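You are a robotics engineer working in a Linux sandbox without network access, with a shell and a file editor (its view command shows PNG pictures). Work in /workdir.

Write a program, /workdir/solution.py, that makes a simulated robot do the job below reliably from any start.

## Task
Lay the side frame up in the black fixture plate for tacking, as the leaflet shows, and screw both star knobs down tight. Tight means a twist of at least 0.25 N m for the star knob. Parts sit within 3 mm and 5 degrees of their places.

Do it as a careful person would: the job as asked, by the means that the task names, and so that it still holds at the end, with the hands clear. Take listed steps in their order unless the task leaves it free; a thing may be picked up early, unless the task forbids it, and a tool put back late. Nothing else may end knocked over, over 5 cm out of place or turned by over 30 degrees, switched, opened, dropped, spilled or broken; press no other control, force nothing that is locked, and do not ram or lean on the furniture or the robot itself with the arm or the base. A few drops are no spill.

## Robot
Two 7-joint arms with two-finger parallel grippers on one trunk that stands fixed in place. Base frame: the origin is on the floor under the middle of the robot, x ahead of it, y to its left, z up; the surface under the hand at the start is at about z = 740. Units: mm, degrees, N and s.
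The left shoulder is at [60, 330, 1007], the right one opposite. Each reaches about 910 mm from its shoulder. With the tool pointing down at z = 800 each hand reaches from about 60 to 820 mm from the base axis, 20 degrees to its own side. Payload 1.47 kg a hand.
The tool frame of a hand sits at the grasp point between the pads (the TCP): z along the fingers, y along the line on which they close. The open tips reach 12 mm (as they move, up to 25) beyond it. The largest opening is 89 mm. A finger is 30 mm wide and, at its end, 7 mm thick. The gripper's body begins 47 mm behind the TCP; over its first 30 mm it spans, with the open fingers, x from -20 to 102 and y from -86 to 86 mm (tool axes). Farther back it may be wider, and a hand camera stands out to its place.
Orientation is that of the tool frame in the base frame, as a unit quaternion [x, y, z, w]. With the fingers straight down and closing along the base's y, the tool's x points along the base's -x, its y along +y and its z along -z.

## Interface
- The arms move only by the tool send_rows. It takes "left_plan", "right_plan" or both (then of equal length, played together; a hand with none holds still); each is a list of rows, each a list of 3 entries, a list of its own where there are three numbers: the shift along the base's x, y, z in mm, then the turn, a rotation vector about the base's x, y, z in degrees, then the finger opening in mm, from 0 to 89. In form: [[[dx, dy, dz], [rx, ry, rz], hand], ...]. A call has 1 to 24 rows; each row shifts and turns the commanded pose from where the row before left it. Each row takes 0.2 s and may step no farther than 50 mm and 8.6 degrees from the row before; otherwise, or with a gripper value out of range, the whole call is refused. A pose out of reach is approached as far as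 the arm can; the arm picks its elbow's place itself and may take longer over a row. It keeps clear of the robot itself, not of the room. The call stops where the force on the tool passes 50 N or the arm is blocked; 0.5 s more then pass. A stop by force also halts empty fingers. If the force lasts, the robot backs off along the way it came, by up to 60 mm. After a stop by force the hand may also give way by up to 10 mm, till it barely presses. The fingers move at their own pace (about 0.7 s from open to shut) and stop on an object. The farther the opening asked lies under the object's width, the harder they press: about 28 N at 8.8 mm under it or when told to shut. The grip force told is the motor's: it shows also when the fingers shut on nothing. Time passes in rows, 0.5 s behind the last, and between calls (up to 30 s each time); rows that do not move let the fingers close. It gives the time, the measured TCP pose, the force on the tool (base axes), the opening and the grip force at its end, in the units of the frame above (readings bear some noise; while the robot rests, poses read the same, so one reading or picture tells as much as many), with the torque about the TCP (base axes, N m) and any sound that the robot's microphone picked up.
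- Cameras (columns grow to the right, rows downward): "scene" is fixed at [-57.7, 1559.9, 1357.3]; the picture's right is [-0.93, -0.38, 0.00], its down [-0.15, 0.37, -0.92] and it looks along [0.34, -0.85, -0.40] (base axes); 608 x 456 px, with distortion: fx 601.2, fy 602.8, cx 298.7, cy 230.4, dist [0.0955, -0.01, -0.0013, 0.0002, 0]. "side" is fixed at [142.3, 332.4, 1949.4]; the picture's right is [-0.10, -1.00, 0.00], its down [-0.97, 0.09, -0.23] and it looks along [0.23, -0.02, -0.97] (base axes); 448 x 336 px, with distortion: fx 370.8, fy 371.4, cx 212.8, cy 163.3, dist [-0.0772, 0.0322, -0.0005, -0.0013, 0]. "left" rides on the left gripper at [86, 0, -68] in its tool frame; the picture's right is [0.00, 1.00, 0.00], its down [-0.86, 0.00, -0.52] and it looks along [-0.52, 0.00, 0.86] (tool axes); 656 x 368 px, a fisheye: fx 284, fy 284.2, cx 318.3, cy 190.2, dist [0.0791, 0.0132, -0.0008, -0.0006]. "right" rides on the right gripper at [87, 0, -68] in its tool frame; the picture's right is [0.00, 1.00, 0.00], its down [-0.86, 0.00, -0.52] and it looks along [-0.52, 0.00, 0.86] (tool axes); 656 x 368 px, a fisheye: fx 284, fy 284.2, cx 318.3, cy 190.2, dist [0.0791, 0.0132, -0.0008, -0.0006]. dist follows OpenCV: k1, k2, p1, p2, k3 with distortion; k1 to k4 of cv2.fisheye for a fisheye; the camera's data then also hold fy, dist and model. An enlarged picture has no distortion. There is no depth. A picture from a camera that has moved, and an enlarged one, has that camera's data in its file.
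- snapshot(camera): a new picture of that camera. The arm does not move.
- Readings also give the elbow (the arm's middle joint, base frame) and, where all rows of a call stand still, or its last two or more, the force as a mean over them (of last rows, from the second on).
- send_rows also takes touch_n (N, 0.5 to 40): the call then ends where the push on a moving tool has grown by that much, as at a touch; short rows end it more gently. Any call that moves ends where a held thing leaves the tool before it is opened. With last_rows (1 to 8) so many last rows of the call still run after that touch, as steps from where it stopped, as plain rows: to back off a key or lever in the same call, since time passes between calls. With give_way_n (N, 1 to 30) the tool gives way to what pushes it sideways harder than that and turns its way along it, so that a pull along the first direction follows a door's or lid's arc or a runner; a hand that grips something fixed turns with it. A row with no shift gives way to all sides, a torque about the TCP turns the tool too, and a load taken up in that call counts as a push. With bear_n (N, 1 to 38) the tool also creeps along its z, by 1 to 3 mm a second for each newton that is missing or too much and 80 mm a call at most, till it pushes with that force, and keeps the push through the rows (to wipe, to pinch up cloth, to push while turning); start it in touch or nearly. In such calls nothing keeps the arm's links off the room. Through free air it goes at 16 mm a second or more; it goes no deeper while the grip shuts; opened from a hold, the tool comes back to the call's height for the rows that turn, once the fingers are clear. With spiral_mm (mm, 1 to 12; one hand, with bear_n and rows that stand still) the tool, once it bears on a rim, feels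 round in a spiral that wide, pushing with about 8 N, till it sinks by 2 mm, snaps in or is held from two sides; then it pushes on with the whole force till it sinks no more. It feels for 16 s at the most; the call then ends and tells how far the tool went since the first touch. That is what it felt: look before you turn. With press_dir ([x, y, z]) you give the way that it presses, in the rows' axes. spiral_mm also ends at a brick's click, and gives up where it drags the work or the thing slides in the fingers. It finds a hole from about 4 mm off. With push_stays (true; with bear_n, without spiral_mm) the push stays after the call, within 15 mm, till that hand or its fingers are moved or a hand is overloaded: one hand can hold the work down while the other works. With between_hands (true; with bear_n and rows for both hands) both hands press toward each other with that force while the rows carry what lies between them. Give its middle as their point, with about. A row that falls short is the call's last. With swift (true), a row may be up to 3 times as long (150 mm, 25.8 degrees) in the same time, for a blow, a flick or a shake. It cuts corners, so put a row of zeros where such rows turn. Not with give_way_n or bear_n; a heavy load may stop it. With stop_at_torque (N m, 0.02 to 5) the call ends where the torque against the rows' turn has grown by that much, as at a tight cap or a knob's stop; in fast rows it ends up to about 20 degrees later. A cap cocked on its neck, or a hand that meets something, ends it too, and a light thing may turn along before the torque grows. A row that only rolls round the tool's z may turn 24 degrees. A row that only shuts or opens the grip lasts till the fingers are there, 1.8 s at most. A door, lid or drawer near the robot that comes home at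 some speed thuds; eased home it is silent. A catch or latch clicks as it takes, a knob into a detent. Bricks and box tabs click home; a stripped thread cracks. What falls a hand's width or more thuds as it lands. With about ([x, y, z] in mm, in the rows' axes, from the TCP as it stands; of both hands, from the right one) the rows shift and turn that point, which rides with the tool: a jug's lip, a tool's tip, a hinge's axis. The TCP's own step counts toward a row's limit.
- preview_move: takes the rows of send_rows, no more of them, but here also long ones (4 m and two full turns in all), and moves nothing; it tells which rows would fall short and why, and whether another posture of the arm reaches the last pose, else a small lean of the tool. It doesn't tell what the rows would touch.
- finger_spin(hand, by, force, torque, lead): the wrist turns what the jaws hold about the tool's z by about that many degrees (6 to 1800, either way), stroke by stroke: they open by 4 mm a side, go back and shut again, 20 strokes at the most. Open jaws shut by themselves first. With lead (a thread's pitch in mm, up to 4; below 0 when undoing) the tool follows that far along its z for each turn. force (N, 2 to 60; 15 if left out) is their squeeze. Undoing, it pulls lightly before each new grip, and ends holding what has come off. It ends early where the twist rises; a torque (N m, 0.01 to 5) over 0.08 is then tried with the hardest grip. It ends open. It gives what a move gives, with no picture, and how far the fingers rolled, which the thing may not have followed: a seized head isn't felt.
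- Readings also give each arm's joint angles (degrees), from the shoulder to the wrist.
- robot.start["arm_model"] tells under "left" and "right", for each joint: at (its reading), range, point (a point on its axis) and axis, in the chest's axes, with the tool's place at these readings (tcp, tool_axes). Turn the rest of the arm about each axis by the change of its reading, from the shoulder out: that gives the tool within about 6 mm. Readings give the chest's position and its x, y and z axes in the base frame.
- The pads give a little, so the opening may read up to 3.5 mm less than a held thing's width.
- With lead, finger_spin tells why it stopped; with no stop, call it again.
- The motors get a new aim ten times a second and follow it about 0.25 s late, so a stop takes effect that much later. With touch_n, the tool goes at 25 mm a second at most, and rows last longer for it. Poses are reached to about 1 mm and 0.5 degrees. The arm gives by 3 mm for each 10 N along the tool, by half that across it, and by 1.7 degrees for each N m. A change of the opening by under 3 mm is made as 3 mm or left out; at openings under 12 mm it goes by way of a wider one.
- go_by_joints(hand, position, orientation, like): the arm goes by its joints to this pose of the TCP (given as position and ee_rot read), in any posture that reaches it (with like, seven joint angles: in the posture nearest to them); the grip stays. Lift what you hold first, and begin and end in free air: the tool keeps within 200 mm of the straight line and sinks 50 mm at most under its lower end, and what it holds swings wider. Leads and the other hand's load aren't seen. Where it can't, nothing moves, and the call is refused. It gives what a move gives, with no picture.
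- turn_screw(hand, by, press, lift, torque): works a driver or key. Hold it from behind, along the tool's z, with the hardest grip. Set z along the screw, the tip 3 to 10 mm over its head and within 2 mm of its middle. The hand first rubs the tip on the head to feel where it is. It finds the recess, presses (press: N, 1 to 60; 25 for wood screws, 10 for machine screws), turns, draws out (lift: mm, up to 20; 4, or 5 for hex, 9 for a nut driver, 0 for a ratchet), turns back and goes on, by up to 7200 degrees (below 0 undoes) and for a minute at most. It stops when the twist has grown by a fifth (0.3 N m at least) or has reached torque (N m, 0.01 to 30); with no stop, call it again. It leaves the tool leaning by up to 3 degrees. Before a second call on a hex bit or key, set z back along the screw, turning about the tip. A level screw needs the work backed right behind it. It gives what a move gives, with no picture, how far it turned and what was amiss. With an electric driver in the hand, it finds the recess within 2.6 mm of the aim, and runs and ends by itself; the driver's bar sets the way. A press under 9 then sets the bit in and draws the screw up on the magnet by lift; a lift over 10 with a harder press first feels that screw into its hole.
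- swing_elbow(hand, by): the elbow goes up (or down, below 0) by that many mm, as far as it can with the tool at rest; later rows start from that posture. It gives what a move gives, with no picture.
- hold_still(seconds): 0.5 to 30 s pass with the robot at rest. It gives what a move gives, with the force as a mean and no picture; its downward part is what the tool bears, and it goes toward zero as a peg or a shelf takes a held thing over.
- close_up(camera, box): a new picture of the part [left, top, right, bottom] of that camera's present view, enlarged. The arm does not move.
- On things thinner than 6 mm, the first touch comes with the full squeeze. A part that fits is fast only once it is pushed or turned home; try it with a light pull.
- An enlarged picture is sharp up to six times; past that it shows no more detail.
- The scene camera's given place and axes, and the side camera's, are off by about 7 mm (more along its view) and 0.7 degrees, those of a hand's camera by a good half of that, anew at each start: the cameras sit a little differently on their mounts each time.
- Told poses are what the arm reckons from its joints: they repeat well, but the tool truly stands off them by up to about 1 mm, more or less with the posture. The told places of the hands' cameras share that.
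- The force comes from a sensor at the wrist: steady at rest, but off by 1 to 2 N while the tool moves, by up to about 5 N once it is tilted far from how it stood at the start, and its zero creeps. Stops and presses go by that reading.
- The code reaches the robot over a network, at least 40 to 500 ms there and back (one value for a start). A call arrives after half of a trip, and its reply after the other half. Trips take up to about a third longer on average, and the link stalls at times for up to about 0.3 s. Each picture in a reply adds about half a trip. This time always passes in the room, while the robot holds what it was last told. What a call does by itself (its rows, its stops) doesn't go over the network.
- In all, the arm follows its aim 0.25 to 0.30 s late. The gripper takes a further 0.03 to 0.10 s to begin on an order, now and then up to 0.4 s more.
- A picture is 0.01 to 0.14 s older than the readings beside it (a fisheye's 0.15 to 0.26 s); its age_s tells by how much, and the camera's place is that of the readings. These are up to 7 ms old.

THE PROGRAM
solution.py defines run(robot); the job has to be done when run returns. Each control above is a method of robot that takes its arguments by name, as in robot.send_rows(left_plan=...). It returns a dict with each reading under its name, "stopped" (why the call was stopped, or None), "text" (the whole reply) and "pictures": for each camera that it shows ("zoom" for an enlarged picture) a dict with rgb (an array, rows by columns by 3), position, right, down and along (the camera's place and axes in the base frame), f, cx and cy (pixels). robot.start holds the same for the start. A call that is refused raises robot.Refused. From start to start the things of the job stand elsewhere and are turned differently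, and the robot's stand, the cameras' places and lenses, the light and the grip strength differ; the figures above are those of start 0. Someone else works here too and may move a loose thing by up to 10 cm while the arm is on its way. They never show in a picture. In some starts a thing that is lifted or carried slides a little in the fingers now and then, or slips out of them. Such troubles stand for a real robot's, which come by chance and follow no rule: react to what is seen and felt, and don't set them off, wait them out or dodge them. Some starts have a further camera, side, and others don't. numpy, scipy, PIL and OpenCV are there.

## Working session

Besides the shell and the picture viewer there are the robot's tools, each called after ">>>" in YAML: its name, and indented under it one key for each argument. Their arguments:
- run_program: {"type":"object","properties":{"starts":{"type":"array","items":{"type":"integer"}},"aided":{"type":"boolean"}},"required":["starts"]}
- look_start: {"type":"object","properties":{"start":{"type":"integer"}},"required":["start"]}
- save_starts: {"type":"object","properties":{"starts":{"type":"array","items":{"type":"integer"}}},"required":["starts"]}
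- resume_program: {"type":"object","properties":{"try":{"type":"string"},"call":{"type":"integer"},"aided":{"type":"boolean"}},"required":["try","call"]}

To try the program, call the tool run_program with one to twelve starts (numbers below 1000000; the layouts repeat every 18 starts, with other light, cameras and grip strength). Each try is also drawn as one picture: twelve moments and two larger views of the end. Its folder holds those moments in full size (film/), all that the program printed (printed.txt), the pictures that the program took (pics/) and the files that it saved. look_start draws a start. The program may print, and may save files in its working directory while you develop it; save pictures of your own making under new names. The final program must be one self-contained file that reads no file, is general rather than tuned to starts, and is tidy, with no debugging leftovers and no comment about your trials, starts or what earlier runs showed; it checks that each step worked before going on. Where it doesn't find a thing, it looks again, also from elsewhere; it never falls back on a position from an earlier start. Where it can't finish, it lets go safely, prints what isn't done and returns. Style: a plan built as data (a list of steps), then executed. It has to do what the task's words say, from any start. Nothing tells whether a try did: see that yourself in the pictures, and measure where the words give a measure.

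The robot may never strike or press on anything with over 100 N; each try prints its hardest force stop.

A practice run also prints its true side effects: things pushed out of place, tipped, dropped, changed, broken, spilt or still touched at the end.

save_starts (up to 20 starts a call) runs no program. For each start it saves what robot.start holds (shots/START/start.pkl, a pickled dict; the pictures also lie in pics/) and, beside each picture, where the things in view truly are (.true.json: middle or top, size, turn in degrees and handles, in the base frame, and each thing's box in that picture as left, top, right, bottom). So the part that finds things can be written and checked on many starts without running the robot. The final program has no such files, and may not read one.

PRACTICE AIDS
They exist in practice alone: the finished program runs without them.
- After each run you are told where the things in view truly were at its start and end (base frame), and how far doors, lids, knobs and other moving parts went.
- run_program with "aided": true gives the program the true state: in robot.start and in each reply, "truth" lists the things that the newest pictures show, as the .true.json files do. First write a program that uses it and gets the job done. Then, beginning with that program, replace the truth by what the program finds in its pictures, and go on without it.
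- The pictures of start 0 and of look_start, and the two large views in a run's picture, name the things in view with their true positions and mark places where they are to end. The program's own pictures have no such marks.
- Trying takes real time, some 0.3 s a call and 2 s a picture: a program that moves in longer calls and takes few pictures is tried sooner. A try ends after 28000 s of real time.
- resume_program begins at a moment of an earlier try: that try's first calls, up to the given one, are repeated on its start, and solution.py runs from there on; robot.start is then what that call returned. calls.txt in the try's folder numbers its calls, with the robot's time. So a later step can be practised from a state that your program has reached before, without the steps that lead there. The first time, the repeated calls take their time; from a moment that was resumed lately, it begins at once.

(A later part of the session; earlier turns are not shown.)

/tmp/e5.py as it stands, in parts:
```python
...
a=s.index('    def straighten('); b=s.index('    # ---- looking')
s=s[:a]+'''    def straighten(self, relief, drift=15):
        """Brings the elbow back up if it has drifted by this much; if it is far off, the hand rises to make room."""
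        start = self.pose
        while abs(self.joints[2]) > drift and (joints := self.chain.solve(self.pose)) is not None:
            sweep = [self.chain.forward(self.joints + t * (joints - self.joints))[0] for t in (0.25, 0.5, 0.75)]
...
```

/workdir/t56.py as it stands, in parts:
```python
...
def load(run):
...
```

```bash
cd /workdir; python3 - <<'E'
import cv2,numpy as np,json
d='runs/053_start251/pics/'
ns=[135,142,194,196,211,215,240,242,253,257,307,313]
ims=[]
for n in ns:
    im=cv2.resize(cv2.imread(d+f'{n:03d}_zoom.png'),(380,380),interpolation=cv2.INTER_AREA); cv2.putText(im,str(n),(5,20),0,0.7,(0,255,255),2); ims.append(im)
    j=json.load(open(d+f'{n:03d}_zoom.json')); print(n,{k:(np.round(v,2).tolist() if not isinstance(v,str) else v) for k,v in j.items() if k in('position','along','camera')})
cv2.imwrite('tmp/a.png',np.vstack([np.hstack(ims[i:i+4]) for i in range(0,12,4)]))
E
sed -n 100,135p runs/053_start251/calls.txt | tr '\n' ';'; echo; sed -n 260,357p runs/053_start251/calls.txt | sed 's/ s send_rows//' | tr '\n' ';'; cat src/h_plan.py; ls runs/053_start251 runs/053_start251/film
```

```text
135 {'position': [390.6, 273.2, 965.4], 'along': [-0.1, -0.16, -0.98]}
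142 {'position': [634.1, -371.9, 932.4], 'along': [-0.52, -0.0, -0.86]}
194 {'position': [398.4, -13.0, 966.3], 'along': [-0.14, -0.13, -0.98]}
196 {'position': [310.3, 22.0, 948.7], 'along': [0.32, -0.31, -0.9]}
211 {'position': [383.7, -125.4, 986.1], 'along': [-0.16, 0.49, -0.86]}
215 {'position': [345.3, -6.4, 1022.2], 'along': [-0.0, -0.0, -1.0]}
240 {'position': [344.1, 5.6, 1102.6], 'along': [-0.12, -0.15, -0.98]}
242 {'position': [301.0, -51.2, 1109.3], 'along': [-0.01, 0.0, -1.0]}
253 {'position': [279.2, -64.5, 1005.4], 'along': [0.0, 0.0, -1.0]}
257 {'position': [343.3, 44.6, 971.5], 'along': [-0.26, -0.44, -0.86]}
307 {'position': [281.3, -62.6, 1006.3], 'along': [-0.0, 0.0, -1.0]}
313 {'position': [343.9, 43.6, 971.0], 'along': [-0.26, -0.44, -0.86]}
100 247.7 s send_rows;101 249.4 s send_rows;102 255.1 s send_rows;103 257.1 s send_rows;104 259.4 s send_rows;105 260.4 s send_rows;106 264.5 s send_rows;107 266.5 s send_rows;108 268.5 s send_rows;109 271.0 s send_rows;110 272.5 s send_rows;111 272.8 s close_up;112 283.7 s send_rows;113 285.6 s go_by_joints;114 286.7 s send_rows;115 286.9 s close_up;116 289.8 s send_rows;117 290.0 s close_up;118 291.3 s send_rows;119 292.9 s send_rows;120 296.8 s send_rows;121 297.8 s send_rows;122 298.7 s send_rows;123 299.6 s send_rows;124 300.8 s send_rows;125 302.4 s send_rows;126 307.3 s send_rows;127 309.7 s send_rows;128 310.6 s send_rows;129 313.6 s send_rows;130 314.7 s send_rows;131 317.8 s send_rows;132 321.0 s send_rows;133 322.3 s send_rows;134 323.3 s send_rows;135 324.2 s send_rows;
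260 637.1 s go_by_joints;261 638.2;262 638.4 s close_up;263 641.5;264 643.0 s go_by_joints;265 644.2;266 644.4 s close_up;267 648.4;268 648.7 s close_up;269 651.0;270 652.3 s go_by_joints;271 653.4;272 653.7 s close_up;273 658.1;274 658.3 s close_up;275 679.9;276 681.0;277 682.2;278 693.9;279 694.8;280 695.8;281 696.7;282 706.2;283 707.1;284 708.1;285 717.6;286 718.8;287 719.9;288 729.6;289 730.6;290 731.5;291 739.1;292 740.6;293 742.2;294 745.0 s go_by_joints;295 747.2;296 748.3;297 749.9;298 753.6;299 754.5;300 755.5;301 756.6;302 758.0;303 759.7;304 763.7;305 764.8;306 766.4;307 768.8;308 770.0 s go_by_joints;309 771.1;310 772.5;311 772.7 s close_up;312 777.7;313 777.9 s close_up;314 782.2;315 784.6 s go_by_joints;316 785.8;317 786.0 s close_up;318 788.8;319 790.3 s go_by_joints;320 791.4;321 791.6 s close_up;322 795.7;323 797.0 s go_by_joints;324 798.1;325 798.4 s close_up;326 800.8;327 802.1 s go_by_joints;328 803.2;329 803.4 s close_up;330 807.9;331 808.1 s close_up;332 829.4;333 830.6;334 831.7;335 842.5;336 853.1;337 854.3;338 855.4;339 865.9;340 867.0;341 868.2;342 878.1;343 879.3;344 880.4;345 888.2;346 889.4;347 890.7;348 894.5;349 895.4;350 896.8;351 898.2;352 899.9;353 903.7;354 904.9;355 906.5;356 912.5;357 914.2;

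# ---------------------------------------------------------------- the plan

@dataclass(eq=False)
class Part:
    """How a kind of part is taken where it stands flat."""
    shape: Shape
    width: float           # between the pads
    spots: list            # (cost, x, y, height of the fingertips, yaw of the tool) in its own frame
    tilts: tuple
    entry: float = 0.0     # how far above its place it first meets the pin, stud or hole
    gives: tuple = ()      # (cost, yaw, roll): turns that the shutting fingers may give it
    slack: float = 0.0     # how much farther than other parts it can slide down between the pads
    push: float = 6.0      # the force with which it is tried on its place

    @cached_property
    def grips(self):
        """(cost, the tool's pose in the part's frame, the part's pose when it is set down); the first is wanted."""
        grips, back = [], frame(z=15 - fingertip(self.width))
        for (cost, x, y, low, yaw), tilt in product(self.spots, self.tilts):
            z = low + 15 * (np.cos(np.radians(tilt)) + abs(np.sin(np.radians(tilt))))
            grips.append((cost + abs(tilt) / 3 + 3 * (tilt < 0), pointing_down(x, y, z, yaw, tilt) @ back, np.eye(4)))
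        return grips

    def reaches(self, grip):
        """The poses from which the shutting fingers bring the part into this grip, each with a cost."""
        tip = frame(*apply(grip, [0, 0, fingertip(self.width)]), heading(grip))
        for cost, yaw, roll in ((0, 0, 0), *self.gives):
            lift = (self.width / 2 + 10) * abs(np.sin(np.radians(roll)))
            yield cost, frame(z=lift, yaw=yaw) @ tip @ frame(roll=roll) @ inverse(tip) @ grip


@dataclass(eq=False)
class Pinch(Part):
    """How a part is taken where it lies tipped; a spot is (cost, x, y, z, yaw, roll) between the pads."""
    tilts: tuple = tuple(range(-170, 180, 10))
    leans: tuple = (0, 20, 40)     # how far from upright it may be set down
    depths: tuple = (12, 7, 3)     # how far the fingertips reach beyond the spot
    sides: tuple = (0, 10, -10)    # how far the pads' middle lies beside it

    @cached_property
    def grips(self):
        grips, tip, hand = [], fingertip(self.width), hand_cloud(self.width, self.width + 6)
        for (cost, *spot, yaw, roll), tilt, depth, side in product(self.spots, self.tilts, self.depths, self.sides):
            grip = frame(*spot, yaw, roll=roll) @ DOWN @ frame(pitch=tilt) @ frame(side, 0, depth - tip)
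            x, y, z = apply(inverse(grip), self.shape.points).T
            cost += max(self.depths) - depth + abs(side) / 2
            if np.any((abs(x) < 17) & (z < tip + 1) & (abs(y) > self.width / 2 + 2.5) | (abs(x) < 115) & (z < -42)):
                continue
            slant = np.degrees(np.arccos(np.clip(-grip[2, 2], -1, 1)))
            for left in self.leans:
                rest = nudge(np.r_[0, 0, 0, left * unit(np.cross(UP, grip[:3, 2]))])
                rest = raised(rest, -apply(rest, self.shape.corners)[:, 2].min())
                if abs(slant - left) < 52 and apply(rest @ grip, hand)[:, 2].min() > 1.5:
                    grips.append((cost + abs(slant - left) / 8 + left / 2, grip, rest))
                    break
        return grips


def along(low, *offsets):
    """Spots along a part's x axis; a positive offset leaves its middle on the camera's side."""
    return [(cost, offset, 0, low, 0) for cost, offset in ((0, 0), *offsets)]


def across(z, reach=0, rolls=(0,), yaws=(0,)):
    """Pinches across a part's x axis, up to reach from its middle."""
    return [(abs(x) / 3, x, 0, z, yaw, roll) for x, yaw, roll in product(range(-reach, reach + 1, 20), yaws, rolls)]


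ROLLS = ((14, 0, 10), (14, 0, -10))
PINS = Part(PIN, 10, [(0, 0, 0, 38, 0), (3, 0, 0, 47, 0)], (0, 15, -15, 27, -27, 38), 18, slack=18, push=14)
RAILS = Part(RAIL, 40, along(18, (8, 15), (8, -15)), (0, 12, -12, 24), 58, ROLLS)
TUBES = Part(TUBE, 40, along(20, (5, -22), (6, 22), (16, -36)) + [(1, 0, 0, 24, 0)], (0, 12, -12, 24, -24), 40, ROLLS)
GUSSETS = Part(GUSSET, 4, [(abs(y) / 5, 31.9, y, 5.5, yaw) for y in (0, 15, -15) for yaw in (90, -90)],
               (0, 10, -10, 20, -20), 18)
BARS = Part(BAR, 22, along(2.5, (8, 18), (10, -18), (18, 35), (35, 55)), (0, 10, -10, 20, -20, 30, 40), 36, ROLLS)
COLLARS = Part(COLLAR, 25, along(2.5, (4, 7), (4, -7), (12, 10), (12, -10)), (0, 10, -10, 19, -19, -27), 22)
KNOBS = Part(KNOB, 38.3, along(4, (4, 6), (4, -6)), (0, 10, -10, 20, -20, -28), 0,
             ((4, 12, 0), (4, -12, 0), (7, 22, 0), (7, -22, 0)))
HANDLING = {part.shape: part for part in (PINS, RAILS, TUBES, GUSSETS, BARS, COLLARS, KNOBS)}

SIDEWAYS = (90, -90)
PINCHES = [Pinch(PIN, 22, across(22), leans=(0, 97)),
           Pinch(PIN, 10, [(z / 8, 0, 0, z, 0, 0) for z in (35, 45, 55, 70)], leans=(0, 97)),
           Pinch(PIN, 12, [(10, 0, 0, 8, 0, 0)], leans=(97,)),
           Pinch(RAIL, 40, across(20, 40), depths=(4, -2, -8), sides=(0,)),
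           Pinch(RAIL, 40, across(20, 20, SIDEWAYS), (0,), leans=(39,), depths=(4, -2, -8), sides=(0,)),
           Pinch(RAIL, 40, across(20, 40, SIDEWAYS), leans=(90,), depths=(4, -2), sides=(0,)),
           Pinch(TUBE, 40, across(20, 40, (0, 90)), depths=(4, -2, -8), sides=(0,)),
           Pinch(GUSSET, 4, [(abs(y) / 5, 31.9, y, 18, yaw, 0) for y in (0, 20, -20) for yaw in SIDEWAYS]),
           Pinch(BAR, 22, across(7, 60), depths=(8, 4, 1), sides=(0,)),
           Pinch(BAR, 14, across(7, 20, SIDEWAYS), (0,), leans=(45,), depths=(0, -4), sides=(0,)),
           Pinch(BAR, 14, across(7, 40, SIDEWAYS), leans=(90,), depths=(4, -4), sides=(0,)),
           Pinch(COLLAR, 25, across(6)),
           Pinch(COLLAR, 12, across(6, rolls=SIDEWAYS), (0,), leans=(50,), depths=(0, -5), sides=(0,)),
           Pinch(KNOB, 40, across(17, yaws=(0, 30)) + [(6, 0, 0, 14.5, yaw, 0) for yaw in (0, 30)],
                 leans=(0, 15, 48, 90, 104))]


@dataclass(eq=False)
class Step:
    """A part goes to its place in the plate's frame; a knob is then screwed down by travel."""
    part: Part
    place: np.ndarray
    travel: float = 0.0

    def __str__(self):
        return f"{self.part.shape.name} ({self.place[0, 3]:.0f}, {self.place[1, 3]:.0f})"


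PLAN = ([Step(PINS, frame(80 * x, 140 * y, 7)) for x, y in CORNERS]
        + [Step(RAILS, frame(x, 0, 33, 90)) for x in (80, -80)]
        + [Step(TUBES, frame(0, y, 33)) for y in SEATS]
        + [Step(GUSSETS, frame(80 * x, 140 * y, 73, np.degrees(np.arctan2(-y, -x)))) for x, y in CORNERS]
        + [Step(BARS, frame(0, y, 73)) for y in STUDS]
        + [Step(COLLARS, frame(0, y, 87)) for y in STUDS]
        + [Step(KNOBS, frame(0, y, 109), travel=10) for y in STUDS])
# The gussets can still swing on their pins, so they are looked over once more at the end.
LOOK_OVER = [step for step in PLAN if step.part is GUSSETS]
# Large parts are looked for first, so that their ends and corners are not taken for small ones.
STOCK = {part: sum(step.part is part for step in PLAN) for part in (RAILS, TUBES, GUSSETS, BARS, COLLARS, KNOBS, PINS)}


# ---------------------------------------------------------------- ways to take and lay a part

CROWDING = {-1: np.inf, 0: 40, 1.5: 14, 3: 5, 6: 1.5, 9: 0, 21: 0}  # the cost of a margin round the fingers
AWKWARD = 22  # the cost from which a detour may pay
DETOUR = 14
DRAG = 120


@dataclass
class Move:
    """One way to take a thing and bring it to a seat."""
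    cost: float
    hand: Hand
    thing: Thing
    part: Part                # None if the thing is not gripped, but dragged
    reach: np.ndarray         # the tool's pose in the thing's frame, as it lies
    grip: np.ndarray          # the same, once it is held
    opening: float
    seat: np.ndarray          # the thing's pose when it is let go; for a mere pick, relative to what it stands on
    release: float = 0.0
    step: Step = None         # the step that it completes, unless it only sets the thing aside


def cheapest(moves):
    return min(filter(None, moves), key=lambda move: move.cost, default=None)


def cost_of(move):
    return move.cost if move else np.inf


def finger_room(part, tool, relief):
    """The cost of opening and shutting the fingers at this pose, and the opening to use."""
    return min((extra + CROWDING[relief.room(apply(tool, hand_cloud(part.width, part.width + play)))],
                part.width + play) for extra, play in ((0, 11), (4, 6)))


def alike(shape, pose):
    """All the poses in which the thing would look the same."""
    return [pose @ frame(yaw=yaw) for yaw in np.arange(0, 360, shape.period or 15)]


def backed_off(tool):
    """The pose just above the tool's from which it can come down without moving across the pads."""
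    way = UP - tool[2, 1] * tool[:3, 1]
    return frame(*25 * way / way[2]) @ tool


def way_out(tool):
    """The poses by which a finger comes out from under a leaning part, while the other one tips that over."""
    level = frame(*-16 * unit(tool[:2, 2])) @ tool
    return [level, level @ frame(z=-20)] if abs(tool[2, 1]) > 0.3 else []


def can_work_at(hand, tool, relief):
    """Whether the hand reaches this pose, can leave it, and can open wide above it."""
    lift = relief.lift(apply(tool, hand_cloud(Hand.WIDE)))
    return (lift < 130 < hand.chain.headroom(tool)
            and all(hand.chain.solve(pose) is not None for pose in [tool] + way_out(tool)))


def picks(hand, thing, relief, centred=False):
    """The ways for this hand to take the thing, the cheapest first."""
    shape, moves = thing.shape, []
    parts = [part for part in PINCHES if part.shape is shape] if thing.tipped else [HANDLING[shape]]
    grips = [(part, cost + extra, reach, grip, rest) for part in parts for cost, grip, rest in part.grips
             for extra, reach in part.reaches(grip)
             if not (centred and lean(grip) + apart(grip, np.eye(4)) > 1)]
    for (part, cost, reach, grip, rest), turn in product(grips, alike(shape, np.eye(4))):
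        tool = thing.pose @ turn @ reach
        if tool[2, 2] < -0.52 and abs(tool[2, 1]) < 0.45 and hand.chain.headroom(tool) > 130:
            crowding, opening = finger_room(part, tool, relief)
            cost += crowding + abs(hand.chain.roll_for(tool)) / 100
            cost += thing.tipped * (lean(tool) / 8 + 30 * abs(tool[2, 1]))
            cost += DETOUR * sum(distance(tool, snag) < 35 for snag in hand.snags)
            moves.append(Move(cost, hand, thing, part, turn @ reach, grip, opening, rest))
    return (move for move in sorted(moves, key=cost_of)
            if move.cost < np.inf and can_work_at(hand, thing.pose @ move.reach, relief))


def best_move(hand, thing, places, relief, step=None):
    """The cheapest way for this hand to bring the thing to one of the places, or None."""
    to_screw, chain, best = bool(step and step.travel), hand.chain, None
    for pick in islice(picks(hand, thing, relief, to_screw), 400):
        if pick.cost >= cost_of(best):
            break
        roll = 130 * chain.sense if to_screw else chain.roll_for(thing.pose @ pick.reach)
        for place in places:
            seat = place @ pick.seat
            tool = seat @ pick.grip
            cost = pick.cost + abs(chain.roll_for(tool) - roll) / (10 if to_screw else 150)
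            cost += 0 if step else apart(seat, thing.pose) / 100
            if lean(seat) > 60:  # a part that stays tipped is best taken up again if it points across the arm
                cost += 30 * abs(seat[:2, 2] @ unit(seat[:2, 3] - chain.shoulder[:2]))
            if cost < cost_of(best) and chain.headroom(tool) > 130:
                crowding, release = finger_room(pick.part, tool, relief)
                if cost + crowding < cost_of(best) and can_work_at(hand, tool, relief):
                    best = replace(pick, cost=cost + crowding, seat=seat, release=release, step=step)
    return best


def drags(hand, thing, relief, opening=6):
    """Ways to slide the thing off with the fingertips on top of it, the shortest first."""
    body, (x, y, z) = apply(thing.pose, thing.shape.points), apply(thing.pose, thing.shape.middle)
    z = body[np.argsort(np.linalg.norm(body[:, :2] - [x, y], axis=1))[:16], 2].max(initial=z)

    def is_free(tool):
        return relief.room(apply(tool, hand_cloud(opening))) >= 0

    tools = [pointing_down(x, y, z, yaw, tilt) @ frame(15 * np.sign(tilt), 0, -fingertip(opening))
             for tilt, yaw in product((0, 15, -15, 30, -30), range(0, 360, 15))]
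    tools = [tool for tool in tools if is_free(tool) and can_work_at(hand, tool, relief)]
    for length, way in product((30, 55, 90, 140), range(0, 360, 15)):
        shifts = [frame(*far * frame(yaw=way)[:2, 0]) for far in range(5, length + 1, 5)]
        seat = shifts[-1] @ thing.pose
        if within(relief.outline, seat[:3, 3]) > 50 and all(
                np.all(relief.height(apply(shift, body)) < body[:, 2] + 3) for shift in shifts):
            for tool in sorted(tools, key=lambda tool: abs(wrap(heading(tool) - way, 180)) + lean(tool)):
                if all(is_free(shift @ tool) for shift in shifts) and can_work_at(hand, shifts[-1] @ tool, relief):
                    reach = inverse(thing.pose) @ tool
                    yield Move(DRAG + length / 10, hand, thing, None, reach, reach, opening, seat)
                    break
runs/053_start251:
calls.txt
film
film.png
pics
printed.txt
solution.py

runs/053_start251/film:
00_0s.png
01_26s.png
02_57s.png
03_94s.png
04_155s.png
05_210s.png
06_284s.png
07_353s.png
08_443s.png
09_603s.png
10_755s.png
11_914s.png
```

View /workdir/tmp/a.png

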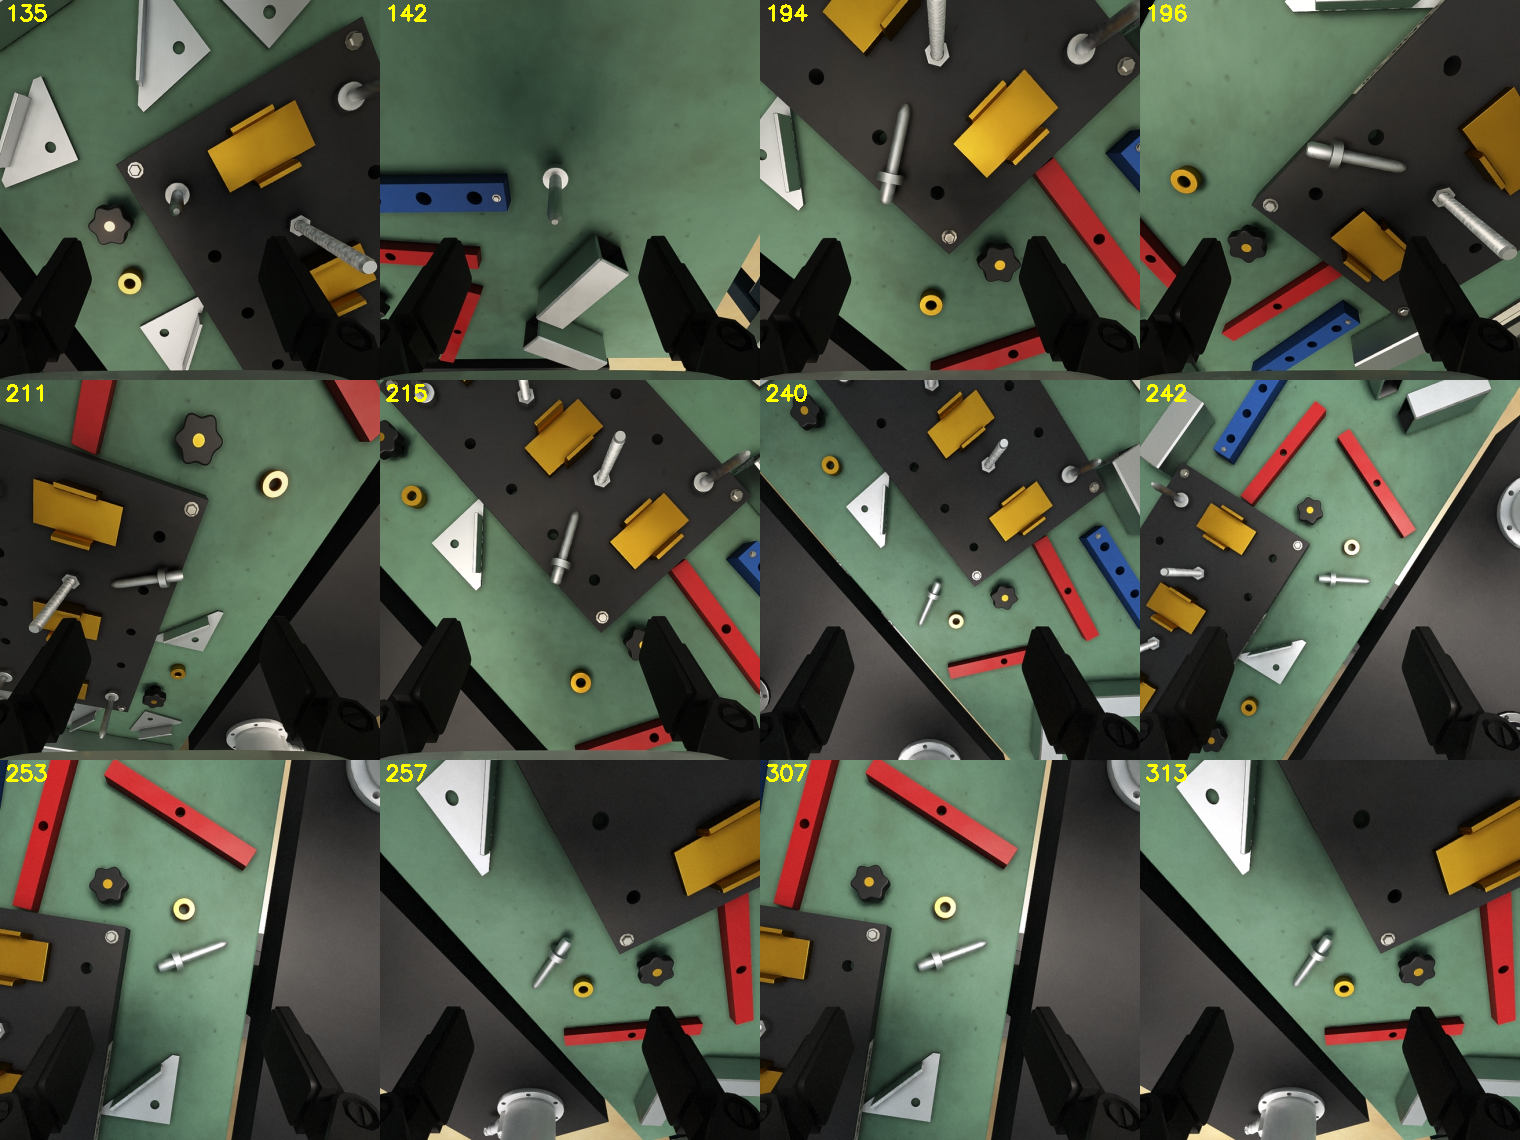

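```bash
cd /workdir; cat shim.py; cat src/z_debug.py | head -120; ls tmp | head -80
```

```text
# shim.py RUN DONE CELL : debug build that resumes with the first DONE steps in place
import sys, pickle, base64, subprocess
run, done, cell = sys.argv[1], int(sys.argv[2]), sys.argv[3]
subprocess.run(['./build.sh'])
b = pickle.load(open(f'runs/{run}/bench.pkl', 'rb'))
b['start'] = {k: v for k, v in b['start'].items() if k in ('chest position', 'chest axes', 'arm_model')}
open('solution.py', 'a').write(f'''
import base64 as _b64
_B = _pk.loads(_b64.b64decode({base64.b64encode(pickle.dumps(b))!r}))
CELL = {cell}; LIMIT = {sys.argv[4]}
_SH = {{v.name: v for v in list(globals().values()) if isinstance(v, Shape)}}
def _survey(j):
    j.bench.fixed = [Thing(_SH[n], p) for n, p in _B["fixed"]]; j.bench.outline = _B["outline"]
    j.plates = dict(zip(j.hands, _B["plates"]))
    for h, m in zip(j.hands, _B["mounts"]): h.mount = m
    j.working = j.left if j.right.pose[1, 3] < -600 else j.right
    for step in PLAN[:{done}]: j.book(step, j.left); j.home.add(step); j.to_do.remove(step)
    j.bench.leads = [p[:3, 3] for n, p in _B["loose"] if _SH[n] in j.missing()]
    j.search(fallen=False); dbg("RESUMED", j.missing())
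Scout.survey = _survey
_run3 = run
def run(robot):
    for k, v in _B["start"].items(): robot.start.setdefault(k, v)
    _run3(robot)
''')


# ---- development hooks (not part of the final program)
import pickle as _pk, traceback as _tb, os as _os
np.set_printoptions(precision=2, suppress=True, linewidth=200)
_log = open("trace.txt", "w", buffering=1)
_views = open("views.pkl", "wb")
_state = {"t": 0, "n": 0, "calls": 0}
def dbg(*a): print(f"[{_state['t']:.0f}|{_state['calls']}]", *a, file=_log)
def _p(p): return np.round(np.r_[p[:3, 3], heading(p), lean(p)], 1)
_note = Hand.note
def _n(h, r):
    _state["t"] = r.get("t", 0); _state["calls"] += 1; _state["text"] = r.get("text", "")
    try: return _note(h, r)
    finally: dbg("    .", h.side[0], _p(h.pose), "J", np.round(h.joints).astype(int), "F", r[h.side + "_wrist_force"], "M", r[h.side + "_moment"], "gap", h.gap, (r.get("stopped") or "")[:90], *([f"SOUND {r[k]}" for k in r if "sound" in k and r[k]]))
Hand.note = _n
_drive = Hand.drive
def _d(h, poses):
    try: _drive(h, poses)
    except Trouble as e:
        dbg("DRIVE", e, "goal", _p(poses[-1]), "n", len(poses), h.chain.solve(poses[-1])); raise
Hand.drive = _d
_send = Hand.send
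def _s(h, poses, **o):
    r = _send(h, poses, **o)
    if not r and "bear_n" not in o and distance(h.pose, poses[-1]) >= 5: dbg("SHORT", _p(poses[-1]), len(poses), repr(_state["text"][-200:]))
    return r
Hand.send = _s
_vi = View.__init__
def _v(v, picture, tool, opening, mount):
    _vi(v, picture, tool, opening, mount); _state["calls"] += 1
    p = dict(picture); p["rgb"] = None; p["call"] = _state["calls"] - 2
    p["rgb"] = cv2.imencode(".png", picture["rgb"])[1]
    v.number = _state["n"]; _state["n"] += 1
    _pk.dump((p, tool, opening, mount), _views); _views.flush(); dbg("VIEW", v.number)
View.__init__ = _v
def _wrap(cls, name, before=None, after=None):
    f = getattr(cls, name)
    def g(*a, **k):
        x = before(*a, **k) if before else None
        r = f(*a, **k)
        if after: after(x, r, *a, **k)
        return r
    setattr(cls, name, staticmethod(g) if isinstance(cls.__dict__[name], staticmethod) else g)
def _six(m): return np.r_[m[:3, 3], turn_of(m)]
_fits = open("fits.pkl", "wb")
_fit = fit
def fit(views, edges, pose, spread, about=None):
    r = _fit(views, edges, pose, spread)
    who = _tb.extract_stack(limit=3)[-2].name
    if who == "confirm": who = _tb.extract_stack(limit=4)[-3].name
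    if who in ("refit", "measure_slide", "sight"):
        a = pose if about is None else about
        name = [k for k, v in globals().items() if isinstance(v, Shape) and v.edges is edges][0]
        dbg("FIT", who, name, "view", views[0].number, "d", _six(inverse(a) @ r @ inverse(pose) @ a), "sup", np.array(support(views, edges, r)))
        _pk.dump((who, name, views[0].number, pose, r, spread, about), _fits); _fits.flush()
    return r
_wrap(Job, "attempt", lambda j, s: s is not _state.get("last") and (dbg("STEP", s), _state.update(last=s)))
_ti = Trouble.__init__
def _t(e, m, *a): Exception.__init__(e, m); dbg("TROUBLE", m)
Trouble.__init__ = _t
def _m(j, r): dbg("MOVE", r.thing.shape.name, r.hand.side, "direct" if r.step else "ASIDE", round(r.cost, 1), "pick", _p(r.thing.pose @ r.reach), r.opening, "put", _p(r.seat @ r.grip), r.release)
_wrap(Job, "pick", _m)
_wrap(Job, "drag", lambda j, r: dbg("DRAG", r.thing.shape.name, r.hand.side, _p(r.thing.pose), "to", _p(r.seat), "tool", _p(r.thing.pose @ r.reach)))
_wrap(Hand, "lower", None, lambda x, r, h, seat: dbg("LOWER", h.part.shape.name, r, "off", _six(inverse(seat) @ h.pose @ h.held)))
_wrap(Hand, "screw_down", lambda *a: _state["calls"], lambda x, r, h, f, t: dbg("SCREW", _state["calls"] - x, h.pose[2, 3] - f))
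def _state_dump(j):
    dbg("SURVEY", [_p(p) for p in j.plates.values()], [h.mount for h in j.hands], {s.name: n for s, n in j.missing().items()})
    _pk.dump(dict(fixed=[(t.shape.name, t.pose) for t in j.bench.fixed], loose=[(t.shape.name, t.pose) for t in j.bench.loose], outline=j.bench.outline,
                  plates=list(j.plates.values()), mounts=[h.mount for h in j.hands], start={k: v for k, v in j.left.robot.start.items() if k != "pictures"}), open("bench.pkl", "wb"))
_wrap(Scout, "survey", None, lambda x, r, j: _state_dump(j))
_scores = []
_examine = examine
def examine(*a):
    r = _examine(*a); _scores.append(round(float(r[0]), 2)); return r
_wrap(Bench, "find", lambda *a: _scores.clear(), lambda x, r, b, v, s, *a: dbg("FIND", s.name, [tuple(np.round(_p(t.pose)[[0, 1, 3]]).tolist()) for t in r], sorted(_scores)[::-1][:6]))
_wrap(Bench, "strike_off", lambda b, v: list(b.loose), lambda x, r, b, v: [dbg("STRUCK", t.shape.name, _p(t.pose)) for t in x if t not in b.loose])
def _truth(r):
    tr = r.get("truth")
    if isinstance(tr, dict): tr = tr.get("things", tr)
    return tr
_look = Hand.look
class _Spy:
    def __init__(s, r): s.__dict__["r"] = r
    def __getattr__(s, n):
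        f = getattr(s.r, n)
        if n != "close_up": return f
        def g(**k):
            r = f(**k); _state["truth"] = _truth(r); return r
        return g
_fallen = open("fallen.pkl", "wb")
_any = fit_any_pose
def _ff(b, views, shape, spot): _state["things"] = [(t.shape.name, t.pose) for t in b.fixed + b.loose]; _state["outline"] = b.outline
_wrap(Bench, "find_fallen", _ff)
def fit_any_pose(clues, shape, relief, centre):
    pose, s = _any(clues, shape, relief, centre); views = [c.view for c in clues]
    mid = apply(pose, shape.middle); tr = _state.get("truth") or []
    t = min(tr, key=lambda t: np.linalg.norm(np.array(t["centre"]) - mid), default={})
    dbg("ANY", shape.name, [v.number for v in views], "spot", centre, "sure", round(s, 2), "mid", mid, "z", pose[:3, 2], "truth", t.get("name"), t.get("centre"), t.get("tilt"))
    _pk.dump((shape.name, [v.number for v in views], centre, _state["things"], _state["outline"], pose, s, tr), _fallen); _fallen.flush()
    return pose, s
DROP = {"pin": 0.06, "clamp bar": 0.05, "collar": 0.15, "star knob": 0.45}
DROP2 = 0
_lower = Hand.lower
def _lw(h, seat):
    key = ("seat", _state.get("step"))
    if key not in _dropped:
        _dropped.add(key)
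        if _rng.random() < DROP2:
            name = h.part.shape.name; h.send([raised(h.pose, _rng.uniform(0, 12)) @ frame(*_rng.normal(size=2) * 0.7)]); h.release(h.part.width + 8)
            dbg("INJECTED at seat", name, _p(h.pose))
            raise Lost(f"the {name} was dropped over its seat for a test", h.pose)
    return _lower(h, seat)
Hand.lower = _lw
TUBE_OFF = 0
KNOB_OFF = 0
PIN_OFF = 0
def _off(j, h, seat):
    key = ("off", _state.get("step"))
    if h.part is KNOBS and KNOB_OFF and key not in _dropped:
BAR.txt
COLLAR.txt
GUSSET.txt
RAIL.txt
TUBE.txt
a.png
a1.png
a2.png
b
b.png
c.png
cal0.pkl
cal11.pkl
cal8.pkl
col.npy
diag.py
diag2.py
e1.py
e2.py
e3.py
e4.py
e5.py
f0.png
f2.png
f20.png
f8.png
f_022_start43_4.png
f_023_start45_4.png
f_023_start46_0.png
f_023_start46_6.png
f_023_start46_8.png
f_025_start39_2.png
f_025_start44_0.png
f_025_start45_0.png
f_025_start45_10.png
f_025_start48_2.png
f_029_start113_2.png
f_029_start113_4.png
f_029_start114_0.png
f_029_start114_2.png
f_029_start115_0.png
f_031_start125_0.png
f_031_start125_2.png
f_031_start125_4.png
f_031_start125_6.png
f_042_start132_4.png
f_042_start132_6.png
f_042_start134_0.png
f_042_start134_10.png
f_042_start134_6.png
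f_043_start136_2.png
f_043_start139_0.png
f_043_start140_0.png
f_044_start145_0.png
f_045_start146_0.png
f_045_start146_2.png
f_045_start146_4.png
f_045_start146_6.png
f_045_start146_8.png
f_045_start147_2.png
f_045_start148_0.png
f_045_start148_2.png
f_045_start149_0.png
f_045_start149_6.png
f_045_start150_0.png
f_045_start151_0.png
f_046_start146_0.png
f_046_start146_2.png
f_046_start146_8.png
k.txt
m232.pkl
o1
o1.txt
o2
o2.txt
p.txt
pairs_BAR.pkl
pairs_COLLAR.pkl
pairs_GUSSET.pkl
pairs_KNOB.pkl
```

```bash
cd /workdir; cat > solution.py <<'E'
def run(robot):
    s = robot.start
    print(s.get("text"))
    print({k: v for k, v in s.items() if k.startswith(("left", "right", "stopped"))})
E
```

```text
(no output)
```

>>> resume_program:
  try: "053_start251"
  call: 225

```text
start 251: the program ran to its end; ended at 541 s after 0 calls; force stops 0; side effects: none; picture: runs/054_start251/film.png
truly, at the start (base frame, mm): locating pin middle [305.0, -48.0, 782.0], turned 11.0 degrees; corner gusset middle [273.0, 361.0, 751.0], turned -100.0 degrees; locating pin middle [602.0, 35.0, 782.0], turned -22.0 degrees; corner gusset middle [416.0, 367.0, 751.0], turned -80.0 degrees; locating pin middle [551.0, -372.0, 782.0], turned 59.0 degrees; corner gusset middle [533.0, 361.0, 751.0], turned -161.0 degrees; locating pin middle [576.0, -321.0, 782.0], turned 75.0 degrees; corner gusset middle [300.0, 87.0, 751.0], turned 91.0 degrees; short cross tube middle [413.0, -396.0, 760.0], turned -35.0 degrees; short cross tube middle [601.0, -120.0, 760.0], turned 87.0 degrees; short cross tube middle [286.0, -383.0, 760.0], turned -127.0 degrees; drilled rail middle [373.0, 450.0, 760.0], turned 0.0 degrees; clamp bar middle [303.0, -227.0,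 747.0], turned 156.0 degrees; thrust collar middle [282.0, 181.0, 746.0], turned 88.0 degrees; drilled rail middle [449.0, 551.0, 760.0], turned 13.0 degrees; clamp bar middle [452.0, -189.0, 747.0], turned -96.0 degrees
truly, at the end (base frame, mm): locating pin middle [535.0, -40.0, 789.0], turned 27.0 degrees; corner gusset middle [273.0, 361.0, 751.0], turned -100.0 degrees; locating pin middle [535.0, 240.0, 789.0], turned -4.0 degrees; corner gusset middle [416.0, 367.0, 751.0], turned -80.0 degrees; locating pin middle [263.0, -72.0, 749.0], turned 126.0 degrees; corner gusset middle [533.0, 361.0, 751.0], turned -161.0 degrees; locating pin middle [374.0, 240.0, 789.0], turned 135.0 degrees; corner gusset middle [300.0, 87.0, 751.0], turned 91.0 degrees; short cross tube middle [413.0, -396.0, 760.0], turned -35.0 degrees; short cross tube middle [601.0, -120.0, 760.0], turned 87.0 degrees; short cross tube middle [286.0, -383.0, 760.0], turned -127.0 degrees; drilled rail middle [373.0, 450.0, 760.0], turned 0.0 degrees; clamp bar middle [303.0, -227.0, 747.0], turned 156.0 degrees; thrust collar middle [282.0, 181.0, 746.0], turned 88.0 degrees; drilled rail middle [449.0, 551.0, 760.0], turned 13.0 degrees; clamp bar middle [452.0, -189.0, 747.0], turned -96.0 degrees
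t: 540.8
left_position: [274.4, -61.3, 831.6]
left_ee_rot: [0.861, 0.269, 0.421, -0.099]
left_wrist_force: [-0.9, -0.6, -0.3]
left_moment: [0.09, -0.13, 0.05]
left_opening: 88.3
left_grasp_force: 0.1
left_joint angles: [65.4, 24.4, 18.5, 118.2, -54.4, 77.1, 150.9]
left_elbow: [114.0, 172.1, 1253.0]
left hand out of reach, approached as far as the arm can: row 2 (row 2: the arm would meet the other arm; short by 10.0 mm and 4.0 degrees)
right_position: [299.5, -640.1, 1071.0]
right_ee_rot: [0.907, 0.422, 0.0, 0.001]
right_wrist_force: [-0.1, -0.3, 0.0]
right_moment: [0.04, -0.01, 0.0]
right_opening: 88.8
right_grasp_force: 0.1
right_joint angles: [-2.2, -23.7, -40.6, 116.7, -15.3, 82.0, -88.1]
right_elbow: [-22.9, -361.0, 1291.1]
left joints allow a turn about the tool's z of: [330.0, -20.0]
chest position: [-0.0, 0.2, 1007.1]
chest axes: [[1.0, 0.0, 0.0], [0.0, 1.0, 0.0], [0.0, 0.0, 1.0]]
{'stopped': None, 'left_position': [274.4, -61.3, 831.6], 'left_ee_rot': [0.861, 0.269, 0.421, -0.099], 'left_wrist_force': [-0.9, -0.6, -0.3], 'left_moment': [0.09, -0.13, 0.05], 'left_opening': 88.3, 'left_grasp_force': 0.1, 'left_joint angles': [65.4, 24.4, 18.5, 118.2, -54.4, 77.1, 150.9], 'left_elbow': [114.0, 172.1, 1253.0], 'left hand out of reach, approached as far as the arm can': 'row 2 (row 2: the arm would meet the other arm; short by 10.0 mm and 4.0 degrees)', 'right_position': [299.5, -640.1, 1071.0], 'right_ee_rot': [0.907, 0.422, 0.0, 0.001], 'right_wrist_force': [-0.1, -0.3, 0.0], 'right_moment': [0.04, -0.01, 0.0], 'right_opening': 88.8, 'right_grasp_force': 0.1, 'right_joint angles': [-2.2, -23.7, -40.6, 116.7, -15.3, 82.0, -88.1], 'right_elbow': [-22.9, -361.0, 1291.1], "left joints allow a turn about the tool's z of": [330.0, -20.0]}
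```

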